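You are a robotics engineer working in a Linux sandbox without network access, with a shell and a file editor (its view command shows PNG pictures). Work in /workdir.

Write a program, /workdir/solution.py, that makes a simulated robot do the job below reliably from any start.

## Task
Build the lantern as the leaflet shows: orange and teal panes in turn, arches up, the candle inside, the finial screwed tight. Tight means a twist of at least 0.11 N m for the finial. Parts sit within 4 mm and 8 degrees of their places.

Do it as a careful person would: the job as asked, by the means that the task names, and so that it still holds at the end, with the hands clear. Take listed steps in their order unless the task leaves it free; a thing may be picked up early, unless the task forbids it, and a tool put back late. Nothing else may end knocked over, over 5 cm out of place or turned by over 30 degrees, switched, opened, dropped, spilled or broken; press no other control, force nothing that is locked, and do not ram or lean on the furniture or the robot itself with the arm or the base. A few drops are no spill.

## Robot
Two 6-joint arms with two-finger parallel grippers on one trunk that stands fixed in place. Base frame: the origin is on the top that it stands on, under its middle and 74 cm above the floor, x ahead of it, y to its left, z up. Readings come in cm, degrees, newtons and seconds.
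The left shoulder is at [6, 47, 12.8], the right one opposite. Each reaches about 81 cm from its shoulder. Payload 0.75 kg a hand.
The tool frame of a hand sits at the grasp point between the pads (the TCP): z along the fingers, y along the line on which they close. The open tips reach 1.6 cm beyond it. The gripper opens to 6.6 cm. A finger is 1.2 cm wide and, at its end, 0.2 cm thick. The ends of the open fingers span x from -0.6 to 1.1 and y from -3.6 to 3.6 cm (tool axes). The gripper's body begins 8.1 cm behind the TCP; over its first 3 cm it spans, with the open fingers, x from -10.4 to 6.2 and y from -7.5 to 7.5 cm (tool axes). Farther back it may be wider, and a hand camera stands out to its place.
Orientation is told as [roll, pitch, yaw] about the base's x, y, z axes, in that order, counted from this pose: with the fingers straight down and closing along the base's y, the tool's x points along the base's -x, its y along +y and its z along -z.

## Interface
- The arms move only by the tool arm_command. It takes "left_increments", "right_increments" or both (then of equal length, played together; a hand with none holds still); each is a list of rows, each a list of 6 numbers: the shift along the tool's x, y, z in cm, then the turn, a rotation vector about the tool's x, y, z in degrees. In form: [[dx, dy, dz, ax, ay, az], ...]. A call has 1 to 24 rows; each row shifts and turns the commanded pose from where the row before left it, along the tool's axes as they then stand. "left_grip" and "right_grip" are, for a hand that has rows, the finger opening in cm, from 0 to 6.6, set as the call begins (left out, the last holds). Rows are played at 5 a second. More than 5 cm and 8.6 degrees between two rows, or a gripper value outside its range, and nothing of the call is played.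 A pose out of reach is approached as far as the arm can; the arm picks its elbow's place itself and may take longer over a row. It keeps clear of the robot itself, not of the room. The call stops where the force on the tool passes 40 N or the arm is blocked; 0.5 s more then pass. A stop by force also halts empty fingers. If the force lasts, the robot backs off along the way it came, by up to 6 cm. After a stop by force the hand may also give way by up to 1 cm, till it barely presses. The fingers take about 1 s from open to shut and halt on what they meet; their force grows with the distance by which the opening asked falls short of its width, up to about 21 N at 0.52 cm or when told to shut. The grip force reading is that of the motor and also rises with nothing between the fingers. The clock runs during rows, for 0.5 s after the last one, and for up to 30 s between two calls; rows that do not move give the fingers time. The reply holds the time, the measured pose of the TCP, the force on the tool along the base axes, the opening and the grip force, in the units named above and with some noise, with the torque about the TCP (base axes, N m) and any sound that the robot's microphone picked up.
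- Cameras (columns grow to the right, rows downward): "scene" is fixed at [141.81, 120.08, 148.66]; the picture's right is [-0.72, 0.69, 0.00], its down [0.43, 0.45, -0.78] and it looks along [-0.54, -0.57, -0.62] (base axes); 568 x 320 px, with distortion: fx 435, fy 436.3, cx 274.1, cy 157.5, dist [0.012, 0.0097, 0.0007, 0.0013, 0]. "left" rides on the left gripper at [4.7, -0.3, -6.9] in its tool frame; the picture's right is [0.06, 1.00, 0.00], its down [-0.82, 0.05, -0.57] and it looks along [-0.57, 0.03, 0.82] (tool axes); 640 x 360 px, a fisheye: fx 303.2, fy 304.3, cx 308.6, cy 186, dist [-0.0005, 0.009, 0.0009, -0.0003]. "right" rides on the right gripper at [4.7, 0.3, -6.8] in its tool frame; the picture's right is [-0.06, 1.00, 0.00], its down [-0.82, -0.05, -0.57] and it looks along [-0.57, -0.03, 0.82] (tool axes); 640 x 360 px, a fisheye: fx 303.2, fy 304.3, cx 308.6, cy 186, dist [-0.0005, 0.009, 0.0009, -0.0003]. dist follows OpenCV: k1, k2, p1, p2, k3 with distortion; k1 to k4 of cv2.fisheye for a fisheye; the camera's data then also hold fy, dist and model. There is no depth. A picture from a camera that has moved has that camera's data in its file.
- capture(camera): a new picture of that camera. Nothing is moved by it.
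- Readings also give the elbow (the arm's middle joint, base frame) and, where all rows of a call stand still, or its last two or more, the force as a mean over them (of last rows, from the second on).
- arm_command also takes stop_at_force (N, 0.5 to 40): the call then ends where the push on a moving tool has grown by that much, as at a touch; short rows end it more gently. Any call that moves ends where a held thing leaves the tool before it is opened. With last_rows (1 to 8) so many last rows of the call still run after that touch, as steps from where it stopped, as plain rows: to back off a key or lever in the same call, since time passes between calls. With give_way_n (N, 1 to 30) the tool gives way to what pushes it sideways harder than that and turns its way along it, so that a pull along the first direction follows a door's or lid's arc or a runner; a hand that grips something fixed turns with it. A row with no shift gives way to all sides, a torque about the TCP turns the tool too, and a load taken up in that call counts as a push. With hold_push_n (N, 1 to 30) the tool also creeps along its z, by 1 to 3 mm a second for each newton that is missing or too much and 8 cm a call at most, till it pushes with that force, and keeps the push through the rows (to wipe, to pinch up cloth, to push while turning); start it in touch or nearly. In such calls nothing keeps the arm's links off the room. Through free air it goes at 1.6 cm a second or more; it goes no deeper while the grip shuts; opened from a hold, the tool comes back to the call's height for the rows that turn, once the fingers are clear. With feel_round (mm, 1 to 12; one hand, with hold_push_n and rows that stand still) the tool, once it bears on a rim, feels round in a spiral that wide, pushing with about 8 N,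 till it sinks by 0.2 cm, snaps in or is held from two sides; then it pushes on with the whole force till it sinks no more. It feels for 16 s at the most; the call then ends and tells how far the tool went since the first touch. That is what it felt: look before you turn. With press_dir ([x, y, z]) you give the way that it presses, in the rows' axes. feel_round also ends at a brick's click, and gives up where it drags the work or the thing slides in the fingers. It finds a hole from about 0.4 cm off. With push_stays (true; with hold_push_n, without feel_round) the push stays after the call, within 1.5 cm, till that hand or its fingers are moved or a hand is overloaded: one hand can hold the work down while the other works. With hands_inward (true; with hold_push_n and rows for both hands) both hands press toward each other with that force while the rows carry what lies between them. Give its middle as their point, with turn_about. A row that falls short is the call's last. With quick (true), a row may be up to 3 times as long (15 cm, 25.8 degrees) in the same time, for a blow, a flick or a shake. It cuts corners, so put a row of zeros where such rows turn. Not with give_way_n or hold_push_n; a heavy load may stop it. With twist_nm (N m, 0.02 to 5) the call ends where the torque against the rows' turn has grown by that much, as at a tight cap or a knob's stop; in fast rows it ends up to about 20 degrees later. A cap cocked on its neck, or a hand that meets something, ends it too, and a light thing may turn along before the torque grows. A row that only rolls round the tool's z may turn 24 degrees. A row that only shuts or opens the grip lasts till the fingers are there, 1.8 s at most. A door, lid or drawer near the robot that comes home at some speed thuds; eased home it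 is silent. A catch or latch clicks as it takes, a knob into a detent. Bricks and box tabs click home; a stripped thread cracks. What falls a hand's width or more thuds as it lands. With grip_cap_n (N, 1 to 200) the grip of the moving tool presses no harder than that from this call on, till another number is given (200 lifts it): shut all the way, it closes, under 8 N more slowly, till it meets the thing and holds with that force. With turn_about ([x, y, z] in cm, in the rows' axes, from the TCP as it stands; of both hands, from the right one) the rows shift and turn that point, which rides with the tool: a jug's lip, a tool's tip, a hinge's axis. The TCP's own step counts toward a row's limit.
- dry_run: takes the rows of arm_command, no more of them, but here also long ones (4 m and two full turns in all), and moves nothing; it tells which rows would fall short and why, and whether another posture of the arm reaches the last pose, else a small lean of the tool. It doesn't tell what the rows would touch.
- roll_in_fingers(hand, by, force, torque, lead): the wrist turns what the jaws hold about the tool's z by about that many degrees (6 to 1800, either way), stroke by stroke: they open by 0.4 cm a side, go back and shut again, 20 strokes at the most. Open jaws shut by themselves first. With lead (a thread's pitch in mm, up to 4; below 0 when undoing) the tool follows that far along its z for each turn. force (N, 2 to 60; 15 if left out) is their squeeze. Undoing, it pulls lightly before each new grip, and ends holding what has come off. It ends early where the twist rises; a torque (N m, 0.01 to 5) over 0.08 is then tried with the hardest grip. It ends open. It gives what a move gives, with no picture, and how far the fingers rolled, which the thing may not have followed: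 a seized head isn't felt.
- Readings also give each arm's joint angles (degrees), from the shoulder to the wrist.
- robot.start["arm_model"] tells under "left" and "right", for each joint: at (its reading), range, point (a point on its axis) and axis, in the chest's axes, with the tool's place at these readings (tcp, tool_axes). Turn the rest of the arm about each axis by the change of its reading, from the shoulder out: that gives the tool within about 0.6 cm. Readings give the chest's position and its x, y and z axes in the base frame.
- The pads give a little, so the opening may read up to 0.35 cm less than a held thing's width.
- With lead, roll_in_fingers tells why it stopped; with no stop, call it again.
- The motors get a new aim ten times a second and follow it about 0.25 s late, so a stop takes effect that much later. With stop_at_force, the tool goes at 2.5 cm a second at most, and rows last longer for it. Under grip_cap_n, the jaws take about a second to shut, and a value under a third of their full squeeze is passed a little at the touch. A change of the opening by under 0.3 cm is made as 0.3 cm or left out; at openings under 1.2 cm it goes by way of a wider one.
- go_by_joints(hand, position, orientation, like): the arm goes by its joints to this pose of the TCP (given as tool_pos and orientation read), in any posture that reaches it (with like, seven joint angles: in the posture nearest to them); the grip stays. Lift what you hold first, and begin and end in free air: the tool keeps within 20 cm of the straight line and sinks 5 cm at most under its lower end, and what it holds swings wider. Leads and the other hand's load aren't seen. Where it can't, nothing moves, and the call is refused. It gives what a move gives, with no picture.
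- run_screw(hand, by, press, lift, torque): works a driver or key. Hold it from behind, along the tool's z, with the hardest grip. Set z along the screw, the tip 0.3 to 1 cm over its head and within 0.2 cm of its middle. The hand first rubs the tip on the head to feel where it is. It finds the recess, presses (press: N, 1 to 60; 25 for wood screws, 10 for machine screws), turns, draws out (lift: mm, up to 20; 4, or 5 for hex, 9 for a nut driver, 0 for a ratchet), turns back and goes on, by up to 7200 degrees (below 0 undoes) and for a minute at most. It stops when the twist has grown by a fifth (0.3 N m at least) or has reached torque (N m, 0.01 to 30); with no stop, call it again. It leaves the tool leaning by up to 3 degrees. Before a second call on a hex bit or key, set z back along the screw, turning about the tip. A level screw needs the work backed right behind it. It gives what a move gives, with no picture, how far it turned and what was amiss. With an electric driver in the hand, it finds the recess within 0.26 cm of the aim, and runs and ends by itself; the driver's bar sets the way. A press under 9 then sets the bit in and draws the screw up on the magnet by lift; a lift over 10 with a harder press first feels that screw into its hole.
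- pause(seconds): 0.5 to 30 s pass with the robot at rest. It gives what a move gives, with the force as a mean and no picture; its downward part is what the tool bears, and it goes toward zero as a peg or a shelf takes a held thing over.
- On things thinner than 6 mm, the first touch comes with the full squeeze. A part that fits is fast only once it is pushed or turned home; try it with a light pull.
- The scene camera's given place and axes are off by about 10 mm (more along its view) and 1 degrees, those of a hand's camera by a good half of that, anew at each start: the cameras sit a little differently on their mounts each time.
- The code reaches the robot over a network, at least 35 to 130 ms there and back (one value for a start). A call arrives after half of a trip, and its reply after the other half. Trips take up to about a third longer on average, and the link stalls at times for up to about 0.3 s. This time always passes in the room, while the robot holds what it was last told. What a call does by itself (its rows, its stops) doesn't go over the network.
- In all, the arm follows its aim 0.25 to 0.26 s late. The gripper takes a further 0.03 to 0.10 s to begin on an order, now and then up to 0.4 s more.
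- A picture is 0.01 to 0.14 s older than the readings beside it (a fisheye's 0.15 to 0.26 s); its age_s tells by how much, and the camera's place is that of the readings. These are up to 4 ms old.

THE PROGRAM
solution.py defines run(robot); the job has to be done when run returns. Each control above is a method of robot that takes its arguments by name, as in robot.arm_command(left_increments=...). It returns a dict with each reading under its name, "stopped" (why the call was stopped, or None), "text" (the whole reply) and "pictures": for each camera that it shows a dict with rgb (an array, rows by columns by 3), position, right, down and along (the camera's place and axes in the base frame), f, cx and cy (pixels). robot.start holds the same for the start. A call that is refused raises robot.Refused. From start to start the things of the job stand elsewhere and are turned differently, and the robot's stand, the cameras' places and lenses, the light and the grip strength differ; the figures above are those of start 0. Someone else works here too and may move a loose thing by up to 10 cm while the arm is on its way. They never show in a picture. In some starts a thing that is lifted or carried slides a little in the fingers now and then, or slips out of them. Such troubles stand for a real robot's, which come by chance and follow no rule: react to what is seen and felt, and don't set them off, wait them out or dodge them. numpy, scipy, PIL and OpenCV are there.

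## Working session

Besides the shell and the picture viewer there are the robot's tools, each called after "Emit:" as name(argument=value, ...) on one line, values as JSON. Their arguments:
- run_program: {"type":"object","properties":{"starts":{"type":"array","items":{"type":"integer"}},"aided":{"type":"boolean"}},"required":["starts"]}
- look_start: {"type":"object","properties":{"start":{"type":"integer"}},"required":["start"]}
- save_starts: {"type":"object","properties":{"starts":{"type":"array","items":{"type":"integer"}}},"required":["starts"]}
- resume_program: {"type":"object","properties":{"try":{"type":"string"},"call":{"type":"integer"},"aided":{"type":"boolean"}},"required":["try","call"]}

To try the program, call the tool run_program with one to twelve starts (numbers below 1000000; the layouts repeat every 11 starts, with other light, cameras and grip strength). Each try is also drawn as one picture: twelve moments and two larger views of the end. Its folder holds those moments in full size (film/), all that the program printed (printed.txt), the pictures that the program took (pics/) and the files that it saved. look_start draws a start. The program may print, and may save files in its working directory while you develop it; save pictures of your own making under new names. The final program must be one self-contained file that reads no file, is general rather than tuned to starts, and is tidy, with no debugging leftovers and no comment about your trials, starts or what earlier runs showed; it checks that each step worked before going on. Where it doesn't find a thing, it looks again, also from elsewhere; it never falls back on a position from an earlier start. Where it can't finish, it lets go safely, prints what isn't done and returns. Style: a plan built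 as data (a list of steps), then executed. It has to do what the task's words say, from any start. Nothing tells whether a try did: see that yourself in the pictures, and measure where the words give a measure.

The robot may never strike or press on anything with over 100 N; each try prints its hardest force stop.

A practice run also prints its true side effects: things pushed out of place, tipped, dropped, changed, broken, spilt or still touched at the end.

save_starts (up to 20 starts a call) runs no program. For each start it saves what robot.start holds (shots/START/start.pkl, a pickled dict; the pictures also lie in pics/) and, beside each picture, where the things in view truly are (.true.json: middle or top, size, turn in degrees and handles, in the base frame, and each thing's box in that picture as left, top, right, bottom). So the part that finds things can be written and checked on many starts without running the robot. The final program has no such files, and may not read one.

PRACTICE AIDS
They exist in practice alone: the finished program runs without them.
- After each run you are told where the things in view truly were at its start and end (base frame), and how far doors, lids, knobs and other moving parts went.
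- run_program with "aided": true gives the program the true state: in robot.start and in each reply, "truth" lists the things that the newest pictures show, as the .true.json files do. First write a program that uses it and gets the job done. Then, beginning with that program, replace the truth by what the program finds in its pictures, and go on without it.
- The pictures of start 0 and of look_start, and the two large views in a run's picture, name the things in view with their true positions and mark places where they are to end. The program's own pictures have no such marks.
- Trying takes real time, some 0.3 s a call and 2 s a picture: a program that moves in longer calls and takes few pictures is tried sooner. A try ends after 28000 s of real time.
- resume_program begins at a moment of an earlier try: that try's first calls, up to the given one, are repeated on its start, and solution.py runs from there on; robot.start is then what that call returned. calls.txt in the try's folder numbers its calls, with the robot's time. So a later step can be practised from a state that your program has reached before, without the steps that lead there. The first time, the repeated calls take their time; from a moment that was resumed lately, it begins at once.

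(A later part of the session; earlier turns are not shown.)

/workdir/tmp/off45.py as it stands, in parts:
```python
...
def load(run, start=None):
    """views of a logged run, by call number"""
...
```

Emit:
run_program(starts=[2200,31417,650058,77004,901005,15410])

```text
start 2200: the program ran to its end; ended at 1321 s after 742 calls; force stops 0; side effects: none; picture: runs/061_start2200/film.png
truly, at the start (base frame, cm): lantern base middle [18.3, -3.8, 1.3], turned 104.0 degrees; lantern post middle [28.2, -33.6, 7.1], turned 161.0 degrees; orange pane middle [28.2, 15.8, 5.9], turned -173.0 degrees; lantern post middle [29.9, -28.8, 7.1], turned 161.0 degrees; orange pane middle [27.8, 19.4, 5.9], turned -173.0 degrees; lantern post middle [31.5, -24.1, 7.1], turned 161.0 degrees; orange pane middle [27.3, 23.0, 5.9], turned -173.0 degrees; lantern post middle [23.5, -31.9, 7.1], turned 161.0 degrees; teal pane middle [26.9, 26.5, 5.9], turned -173.0 degrees; lantern post middle [25.2, -27.2, 7.1], turned 161.0 degrees; teal pane middle [26.5, 30.1, 5.9], turned -173.0 degrees; lantern post middle [26.8, -22.5, 7.1], turned 161.0 degrees; teal pane middle [26.0, 33.7, 5.9], turned -173.0 degrees; battery candle middle [11.3, -20.9, 3.9], turned 87.0 degrees; lantern roof middle [5.7, 22.6, 4.1], turned 88.0 degrees; finial middle [16.6, -33.1, 1.9], turned 88.0 degrees
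truly, at the end (base frame, cm): lantern base middle [17.3, 0.3, 1.3], turned 105.0 degrees; lantern post middle [12.7, -4.2, 7.3], turned -136.0 degrees; orange pane middle [18.9, 5.7, 8.0], turned 165.0 degrees; lantern post middle [11.1, 2.0, 7.3], turned 164.0 degrees; lantern post middle [15.7, 6.6, 7.3], turned 104.0 degrees; orange pane middle [21.2, -3.7, 8.0], turned -135.0 degrees; lantern post middle [19.0, -5.9, 7.3], turned 164.0 degrees; teal pane middle [13.4, 4.3, 8.0], turned 44.0 degrees; lantern post middle [23.6, -1.4, 7.3], turned -135.0 degrees; teal pane middle [15.8, -5.0, 8.0], turned -15.0 degrees; lantern post middle [21.9, 4.9, 7.3], turned 165.0 degrees; lantern roof middle [17.3, 0.2, 16.7], turned 165.0 degrees; finial middle [17.3, 0.2, 21.8], turned -95.0 degrees; post block middle [27.5, -28.1, 1.2], turned 71.0 degrees; pane rack middle [27.0, 25.0, 1.1], turned 97.0 degrees
The lantern is built.

start 31417: the program ran to its end; ended at 1289 s after 705 calls; force stops 0; side effects: none; picture: runs/061_start31417/film.png
truly, at the start (base frame, cm): lantern base middle [17.4, -2.2, 1.3], turned 56.0 degrees; lantern post middle [26.9, -30.1, 7.1], turned 169.0 degrees; orange pane middle [32.2, 17.7, 5.9], turned -160.0 degrees; lantern post middle [27.8, -25.2, 7.1], turned 169.0 degrees; orange pane middle [31.0, 21.1, 5.9], turned -160.0 degrees; lantern post middle [28.8, -20.3, 7.1], turned 169.0 degrees; orange pane middle [29.7, 24.5, 5.9], turned -160.0 degrees; lantern post middle [22.0, -29.1, 7.1], turned 169.0 degrees; teal pane middle [28.5, 27.9, 5.9], turned -160.0 degrees; lantern post middle [22.9, -24.2, 7.1], turned 169.0 degrees; teal pane middle [27.2, 31.2, 5.9], turned -160.0 degrees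; lantern post middle [23.9, -19.3, 7.1], turned 169.0 degrees; teal pane middle [26.0, 34.6, 5.9], turned -160.0 degrees; battery candle middle [12.6, -24.4, 3.9], turned 126.0 degrees; lantern roof middle [2.8, 20.0, 4.1], turned 93.0 degrees; finial middle [3.3, -29.1, 1.9], turned 62.0 degrees
truly, at the end (base frame, cm): lantern base middle [17.6, 1.5, 1.3], turned 56.0 degrees; lantern post middle [20.4, -4.4, 7.3], turned 177.0 degrees; orange pane middle [22.7, 3.8, 8.0], turned 115.0 degrees; lantern post middle [24.1, 1.0, 7.3], turned -124.0 degrees; lantern post middle [21.3, 6.8, 7.3], turned 56.0 degrees; orange pane middle [17.2, -4.2, 8.0], turned 176.0 degrees; lantern post middle [13.9, -3.9, 7.3], turned -124.0 degrees; teal pane middle [18.1, 7.0, 8.0], turned 175.0 degrees; lantern post middle [14.8, 7.3, 7.3], turned 115.0 degrees; teal pane middle [22.2, -1.8, 8.0], turned -125.0 degrees; lantern roof middle [17.5, 1.4, 16.7], turned 116.0 degrees; finial middle [17.5, 1.4, 21.8], turned -167.0 degrees; pane rack middle [28.9, 26.4, 1.1], turned 110.0 degrees; post block middle [25.4, -24.7, 1.2], turned 79.0 degrees
The lantern is built.

start 650058: the program ran to its end; ended at 1374 s after 782 calls; force stops 0; side effects: none; picture: runs/061_start650058/film.png
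truly, at the start (base frame, cm): lantern base middle [14.7, -7.2, 1.3], turned 86.0 degrees; lantern post middle [26.0, -33.0, 7.1], turned 151.0 degrees; orange pane middle [24.3, 11.5, 5.9], turned 158.0 degrees; lantern post middle [28.5, -28.6, 7.1], turned 151.0 degrees; orange pane middle [25.7, 14.8, 5.9], turned 158.0 degrees; lantern post middle [30.9, -24.3, 7.1], turned 151.0 degrees; orange pane middle [27.0, 18.2, 5.9], turned 158.0 degrees; lantern post middle [21.7, -30.6, 7.1], turned 151.0 degrees; teal pane middle [28.4, 21.5, 5.9], turned 158.0 degrees; lantern post middle [24.1, -26.2, 7.1], turned 151.0 degrees; teal pane middle [29.7, 24.8, 5.9], turned 158.0 degrees; lantern post middle [26.5, -21.8, 7.1], turned 151.0 degrees; teal pane middle [31.0, 28.2, 5.9], turned 158.0 degrees; battery candle middle [-1.7, -14.9, 3.9], turned 78.0 degrees; lantern roof middle [2.3, 24.1, 4.1], turned 77.0 degrees; pane rack middle [27.7, 19.8, 1.1], turned 68.0 degrees
truly, at the end (base frame, cm): lantern base middle [16.6, 0.9, 1.3], turned 105.0 degrees; lantern post middle [12.0, -3.7, 7.3], turned -135.0 degrees; orange pane middle [18.1, 6.3, 8.0], turned 165.0 degrees; lantern post middle [14.9, 7.2, 7.3], turned 105.0 degrees; orange pane middle [20.5, -3.1, 8.0], turned 45.0 degrees; lantern post middle [18.3, -5.4, 7.3], turned 165.0 degrees; lantern post middle [22.8, -0.7, 7.3], turned -135.0 degrees; teal pane middle [15.1, -4.5, 8.0], turned 165.0 degrees; lantern post middle [21.2, 5.5, 7.3], turned 165.0 degrees; teal pane middle [22.0, 2.3, 8.0], turned 105.0 degrees; lantern roof middle [16.6, 0.9, 16.7], turned 45.0 degrees; finial middle [16.6, 0.9, 21.8], turned -113.0 degrees; post block middle [26.2, -27.5, 1.2], turned 61.0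 degrees; pane rack middle [27.7, 19.8, 1.1], turned 68.0 degrees
The lantern is built.

start 77004: the program ran to its end; ended at 1395 s after 741 calls; force stops 0; side effects: none; picture: runs/061_start77004/film.png
truly, at the start (base frame, cm): lantern base middle [19.5, 3.9, 1.3], turned -113.0 degrees; lantern post middle [6.3, 30.7, 7.1], turned -7.0 degrees; orange pane middle [2.7, -10.3, 5.9], turned -7.0 degrees; lantern post middle [5.6, 25.7, 7.1], turned -7.0 degrees; orange pane middle [2.3, -13.9, 5.9], turned -7.0 degrees; lantern post middle [5.0, 20.8, 7.1], turned -7.0 degrees; orange pane middle [1.8, -17.4, 5.9], turned -7.0 degrees; lantern post middle [11.2, 30.1, 7.1], turned -7.0 degrees; teal pane middle [1.3, -21.0, 5.9], turned -7.0 degrees; lantern post middle [10.6, 25.1, 7.1], turned -7.0 degrees; teal pane middle [0.9, -24.6, 5.9], turned -7.0 degrees; lantern post middle [10.0, 20.1, 7.1], turned -7.0 degrees; teal pane middle [0.4, -28.2, 5.9], turned -7.0 degrees; battery candle middle [19.7, 26.3, 3.9], turned -114.0 degrees; lantern roof middle [21.1, -26.4, 4.1], turned -100.0 degrees; finial middle [30.4, 29.3, 1.9], turned -112.0 degrees
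truly, at the end (base frame, cm): lantern base middle [17.0, -1.5, 1.3], turned -111.0 degrees; lantern post middle [12.9, 3.6, 7.3], turned 8.0 degrees; orange pane middle [21.4, 1.9, 8.0], turned -51.0 degrees; lantern post middle [10.6, -2.5, 7.3], turned 68.0 degrees; orange pane middle [11.8, 0.5, 8.0], turned -112.0 degrees; lantern post middle [14.6, -7.5, 7.3], turned 8.0 degrees; orange pane middle [17.7, -7.1, 8.0], turned -172.0 degrees; lantern post middle [19.3, 4.5, 7.3], turned -51.0 degrees; teal pane middle [16.2, 4.0, 8.0], turned 7.0 degrees; lantern post middle [23.4, -0.6, 7.3], turned -112.0 degrees; teal pane middle [12.5, -4.9, 8.0], turned 129.0 degrees; lantern post middle [21.0, -6.6, 7.3], turned -172.0 degrees; teal pane middle [22.1, -3.7, 8.0], turned 68.0 degrees; lantern roof middle [17.1, -1.4, 16.7], turned -52.0 degrees; finial middle [17.1, -1.4, 21.8], turned 10.0 degrees; post block middle [8.1, 25.5, 1.2], turned -97.0 degrees
The lantern is built.

start 901005: the program ran to its end; ended at 1292 s after 709 calls; force stops 0; side effects: none; picture: runs/061_start901005/film.png
truly, at the start (base frame, cm): lantern base middle [15.9, -3.9, 1.3], turned 75.0 degrees; lantern post middle [23.1, -33.6, 7.1], turned 164.0 degrees; orange pane middle [19.7, 10.2, 5.9], turned 179.0 degrees; lantern post middle [24.5, -28.8, 7.1], turned 164.0 degrees; orange pane middle [19.8, 13.8, 5.9], turned 179.0 degrees; lantern post middle [25.9, -24.0, 7.1], turned 164.0 degrees; orange pane middle [19.8, 17.4, 5.9], turned 179.0 degrees; lantern post middle [18.3, -32.3, 7.1], turned 164.0 degrees; teal pane middle [19.9, 21.0, 5.9], turned 179.0 degrees; lantern post middle [19.7, -27.5, 7.1], turned 164.0 degrees;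 teal pane middle [19.9, 24.6, 5.9], turned 179.0 degrees; lantern post middle [21.0, -22.7, 7.1], turned 164.0 degrees; teal pane middle [20.0, 28.2, 5.9], turned 179.0 degrees; battery candle middle [11.1, -25.3, 3.9], turned 58.0 degrees; lantern roof middle [5.4, 21.7, 4.1], turned 93.0 degrees; finial middle [1.5, -27.3, 1.9], turned 85.0 degrees
truly, at the end (base frame, cm): lantern base middle [16.5, -0.9, 1.3], turned 101.0 degrees; lantern post middle [11.7, -5.1, 7.3], turned -140.0 degrees; orange pane middle [18.4, 4.4, 8.0], turned 161.0 degrees; lantern post middle [15.3, 5.5, 7.3], turned -139.0 degrees; orange pane middle [20.1, -5.2, 8.0], turned -139.0 degrees; lantern post middle [17.8, -7.3, 7.3], turned 161.0 degrees; lantern post middle [22.7, -3.0, 7.3], turned -139.0 degrees; teal pane middle [14.6, -6.1, 8.0], turned 160.0 degrees; lantern post middle [21.4, 3.3, 7.3], turned 161.0 degrees; teal pane middle [22.0, 0.1, 8.0], turned 101.0 degrees; lantern roof middle [16.6, -1.0, 16.7], turned 99.0 degrees; finial middle [16.6, -1.0, 21.8], turned -149.0 degrees; post block middle [22.0, -28.2, 1.2], turned 74.0 degrees; pane rack middle [19.8, 19.5, 1.1], turned 90.0 degrees
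The lantern is built.

start 15410: the program ran to its end; ended at 1303 s after 724 calls; force stops 0; side effects: none; picture: runs/061_start15410/film.png
truly, at the start (base frame, cm): lantern base middle [19.6, -4.1, 1.3], turned 71.0 degrees; lantern post middle [23.3, -34.6, 7.1], turned 143.0 degrees; orange pane middle [23.6, 11.7, 5.9], turned 167.0 degrees; lantern post middle [26.3, -30.6, 7.1], turned 143.0 degrees; orange pane middle [24.4, 15.2, 5.9], turned 167.0 degrees; lantern post middle [29.3, -26.6, 7.1], turned 143.0 degrees; orange pane middle [25.2, 18.8, 5.9], turned 167.0 degrees; lantern post middle [19.3, -31.6, 7.1], turned 143.0 degrees; teal pane middle [26.0, 22.3, 5.9], turned 167.0 degrees; lantern post middle [22.3, -27.6, 7.1], turned 143.0 degrees; teal pane middle [26.9, 25.8, 5.9], turned 167.0 degrees; lantern post middle [25.3, -23.6, 7.1], turned 143.0 degrees; teal pane middle [27.7, 29.3, 5.9], turned 167.0 degrees; battery candle middle [4.7, -21.3, 3.9], turned 83.0 degrees; lantern roof middle [3.0, 21.2, 4.1], turned 87.0 degrees; finial middle [12.9, -33.4, 1.9], turned 98.0 degrees
truly, at the end (base frame, cm): lantern base middle [17.8, 1.1, 1.3], turned 48.0 degrees; lantern post middle [19.8, -5.1, 7.3], turned 168.0 degrees; orange pane middle [23.1, 2.7, 8.0], turned -73.0 degrees; lantern post middle [24.1, -0.3, 7.3], turned -132.0 degrees; lantern post middle [22.1, 5.9, 7.3], turned 48.0 degrees; orange pane middle [16.5, -4.3, 8.0], turned 168.0 degrees; lantern post middle [13.4, -3.7, 7.3], turned -133.0 degrees; teal pane middle [19.0, 6.5, 8.0], turned 168.0 degrees; lantern post middle [15.8, 7.3, 7.3], turned 108.0 degrees; teal pane middle [21.8, -2.7, 8.0], turned 48.0 degrees;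 lantern roof middle [17.7, 1.0, 16.7], turned 108.0 degrees; finial middle [17.7, 1.0, 21.8], turned -64.0 degrees; post block middle [24.2, -29.1, 1.2], turned 53.0 degrees; pane rack middle [25.6, 20.5, 1.1], turned 77.0 degrees
The lantern is built.
```

```bash
cd /workdir && NB='B = {70012:(17.3,1.8),123456:(16.4,-1.1),500003:(16.8,1.1),999998:(18.5,.9),4242:(17.2,1.5),8893:(17.3,-1.5),2200:(17.3,.3),31417:(17.6,1.5),650058:(16.6,.9),77004:(17,-1.5),901005:(16.5,-.9),15410:(17.8,1.1)}' && for f in endpics seq; do sed -e "s/^B = .*/$NB/" -e 's/05\[89\]/06[01]/' tmp/$f.py > tmp/${f}2.py; python tmp/${f}2.py; done; cmp solution.py tmp/final_v49.py && echo same
```

```text
70012 179 RRRR.....R....RLR.....R.....R.....R.....R.....L....L....L....L....L....L....LL....RR..LRLLRLR
123456 186 LLLLLLL.....L.....L.....L.....L.....L.....L.....R....R....R....R....R.......R.....RR....L..LRLR
500003 181 RRRR.....R.....R.....R.....R.....R......R.....L....L....L....L....L....L....LL....RR..LRLLRLR
999998 190 RRRRRRR.....R.....R.....R.....R.....R.....R.....L....L....L....L....L....L.....LLLLLLLL....RR..LRLLRLR
4242 181 LLLLLLR.....RRL....R.....R.....R.....R.....R.....L....L....L....L....L....L....LL....R..LRLLRLR
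8893 182 LLLLLLL....LRL.....L.....L.....L.....L.....L.....R....R....R....R....R....R....RR....LL..LRRLRLR
2200 185 RRRR.....R.....R.....R.....R.....R.....R.....L....L....L....L.....L.....L....LL....R..LRLLRLRLRL
31417 178 RRRR.....R.....R.....R.....R.....R.....R.....L....L....L....L....L....L....LL....R..LRLLRLR
650058 194 RRRRRRRRRRRRRRRRR.....R.....R.....R.....R.....R.....R.....L....L....L....L.....L....L....LL....RR..LRLLRLR
77004 184 LLLL.....L.....L.....L.....L.....L.....L.....R....R....R....R....R.......R....RR....L..LRRLRLR
901005 183 RRRRRRR.....R.....R.....R.....R......R.....R.....L....L....L....L....L....L....LL....R..LRRLRLR
15410 189 RRRRRRRRRRRRRR.....R.....R.....R.....R.....R.....R.....L....L....L....L....L....L....LL....RR..LRLLRLR
same
```

View /workdir/tmp/end_tops.png

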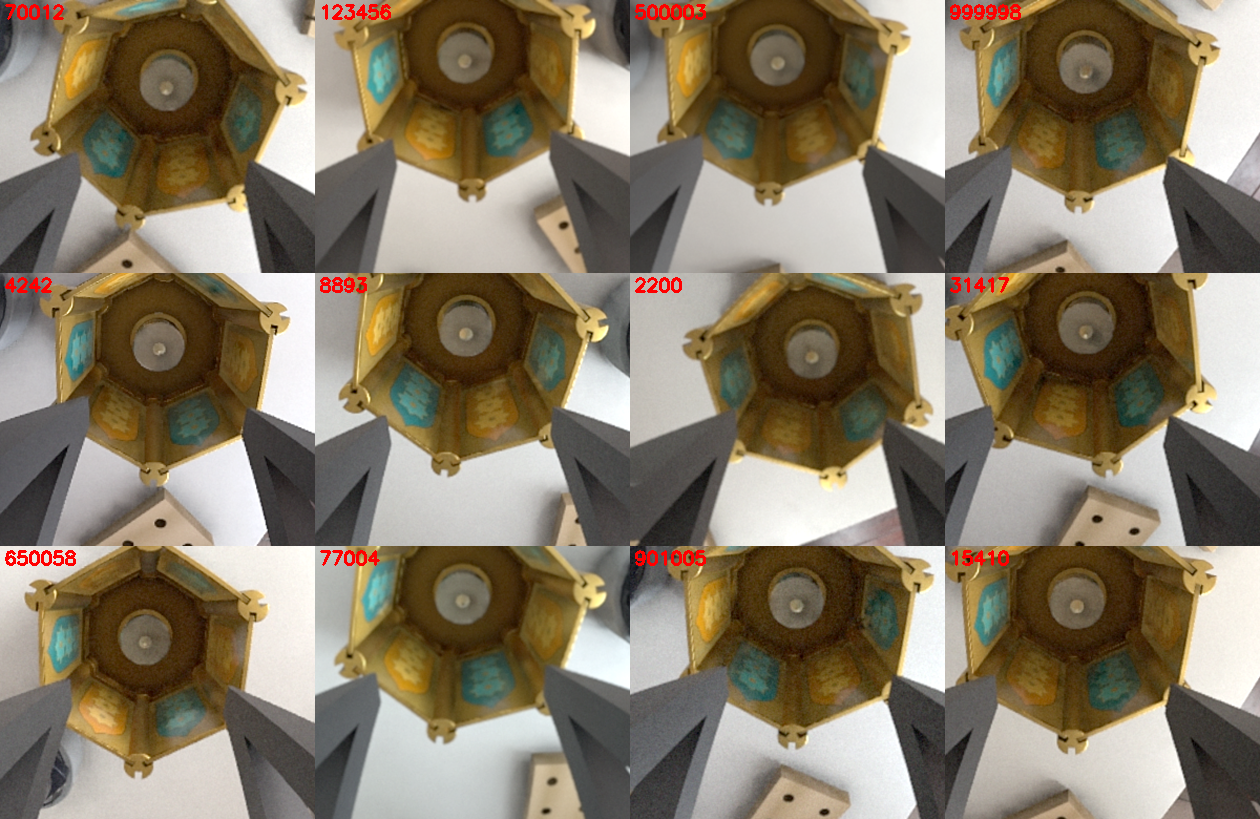

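View /workdir/tmp/end_sides.png

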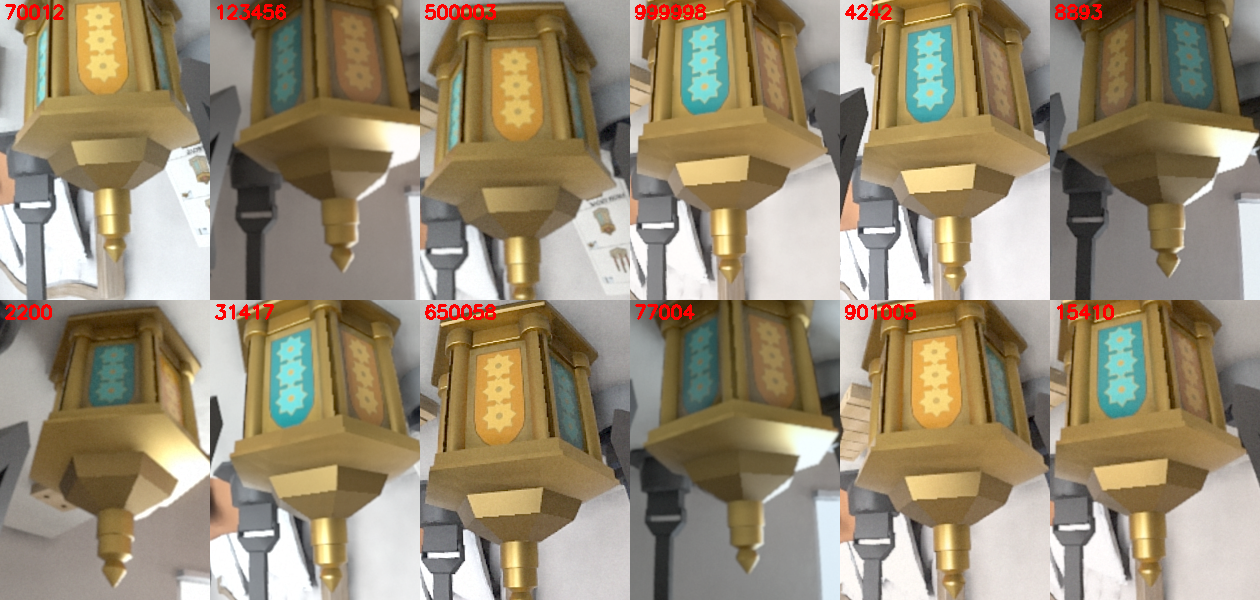

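```bash
cd /workdir && python - <<'E'
import glob, json, cv2, numpy as np
rows=[]
for run,pick in (('runs/060_start999998',lambda n:[n-30,n-29,n-28,n-24,n-23]),('runs/061_start650058',lambda n:[21,22,23,28,29]),('runs/061_start15410',lambda n:[21,22,23,28,29]),('runs/059_start336',lambda n:[22,25,28,29,34])):
    F=[f for f in sorted(glob.glob(run+'/pics/*.png')) if 'scene' not in f and '/000_' not in f]
    ims=[]
    for i in pick(len(F)):
        f=F[i]; d=json.load(open(f[:-3]+'json'))
        im=cv2.resize(cv2.imread(f),(256,144),interpolation=cv2.INTER_AREA); im=(255*(im/255.)**.7).astype(np.uint8)
        cv2.putText(im,run.split('start')[1]+' '+f.split('/')[-1][:-4],(4,14),0,.45,(0,0,255),1); ims.append(im)
    rows.append(np.hstack(ims))
    a=pick(len(F)); print(run[5:], [(F[i].split('/')[-1][:3], [round(x) for x in json.load(open(F[i][:-3]+'json'))['position']]) for i in range(a[0], a[0]+(9 if '999998' in run else 18)) if json.load(open(F[i][:-3]+'json'))['position'][2] < 33])
cv2.imwrite('tmp/odd.png',np.vstack(rows))
E
```

```text
060_start999998 [('574', [43, -16, 23]), ('582', [16, 5, 29]), ('585', [2, 25, 18]), ('599', [-5, 28, 18])]
061_start650058 [('059', [4, -7, 26]), ('062', [18, -15, 17]), ('064', [18, -15, 13]), ('073', [20, -13, 16]), ('076', [13, -10, 17]), ('078', [13, -10, 13]), ('094', [7, -17, 17]), ('096', [7, -17, 13]), ('107', [15, -5, 16]), ('110', [13, -6, 17]), ('112', [13, -6, 13]), ('123', [17, -3, 17]), ('126', [-1, -19, 18])]
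061_start15410 [('058', [12, -1, 25]), ('062', [21, -11, 17]), ('064', [20, -11, 13]), ('080', [14, -7, 16]), ('082', [14, -7, 12]), ('094', [7, -7, 17]), ('096', [10, -4, 16]), ('099', [9, -5, 12]), ('110', [16, -2, 16]), ('113', [3, -25, 17]), ('125', [15, -2, 17]), ('126', [3, 22, 16]), ('128', [15, -2, 14])]
059_start336 [('061', [18, -12, 17]), ('063', [18, -12, 13]), ('072', [22, -9, 17]), ('075', [16, -6, 18]), ('077', [16, -6, 13]), ('089', [13, -4, 17]), ('092', [15, -5, 17]), ('094', [15, -5, 13]), ('105', [14, -5, 17]), ('107', [15, -5, 17]), ('109', [15, -5, 13]), ('120', [14, -5, 17]), ('124', [13, -30, 18]), ('134', [16, -5, 18]), ('135', [1, 17, 16]), ('137', [16, -6, 16]), ('138', [1, 17, 16]), ('144', [16, -5, 13])]
```

View /workdir/tmp/odd.png

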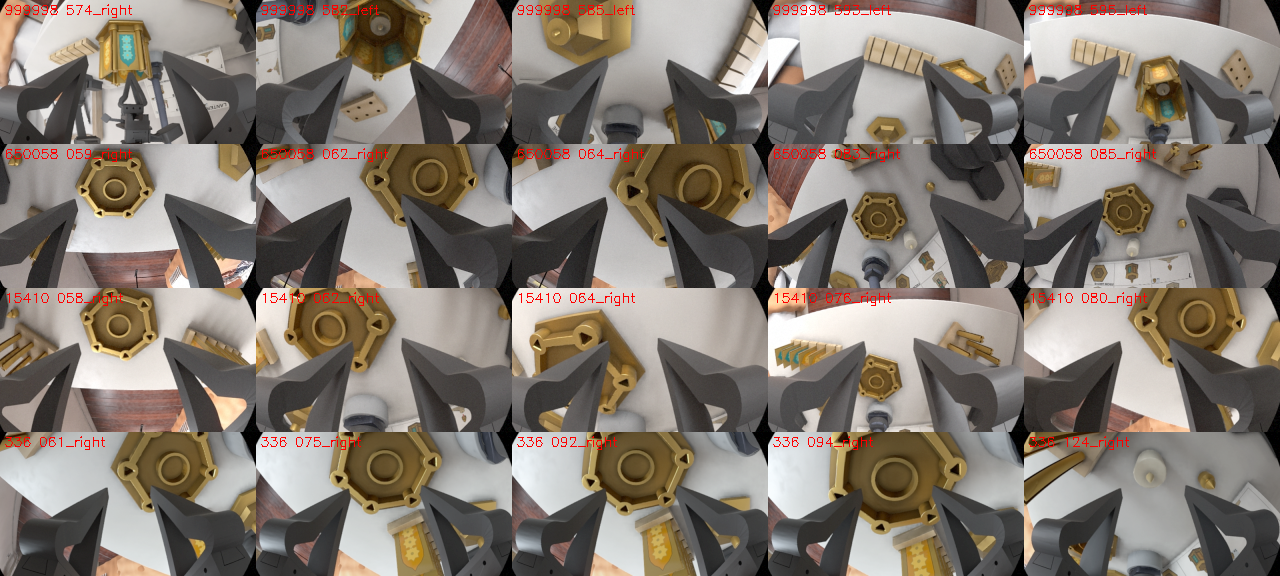

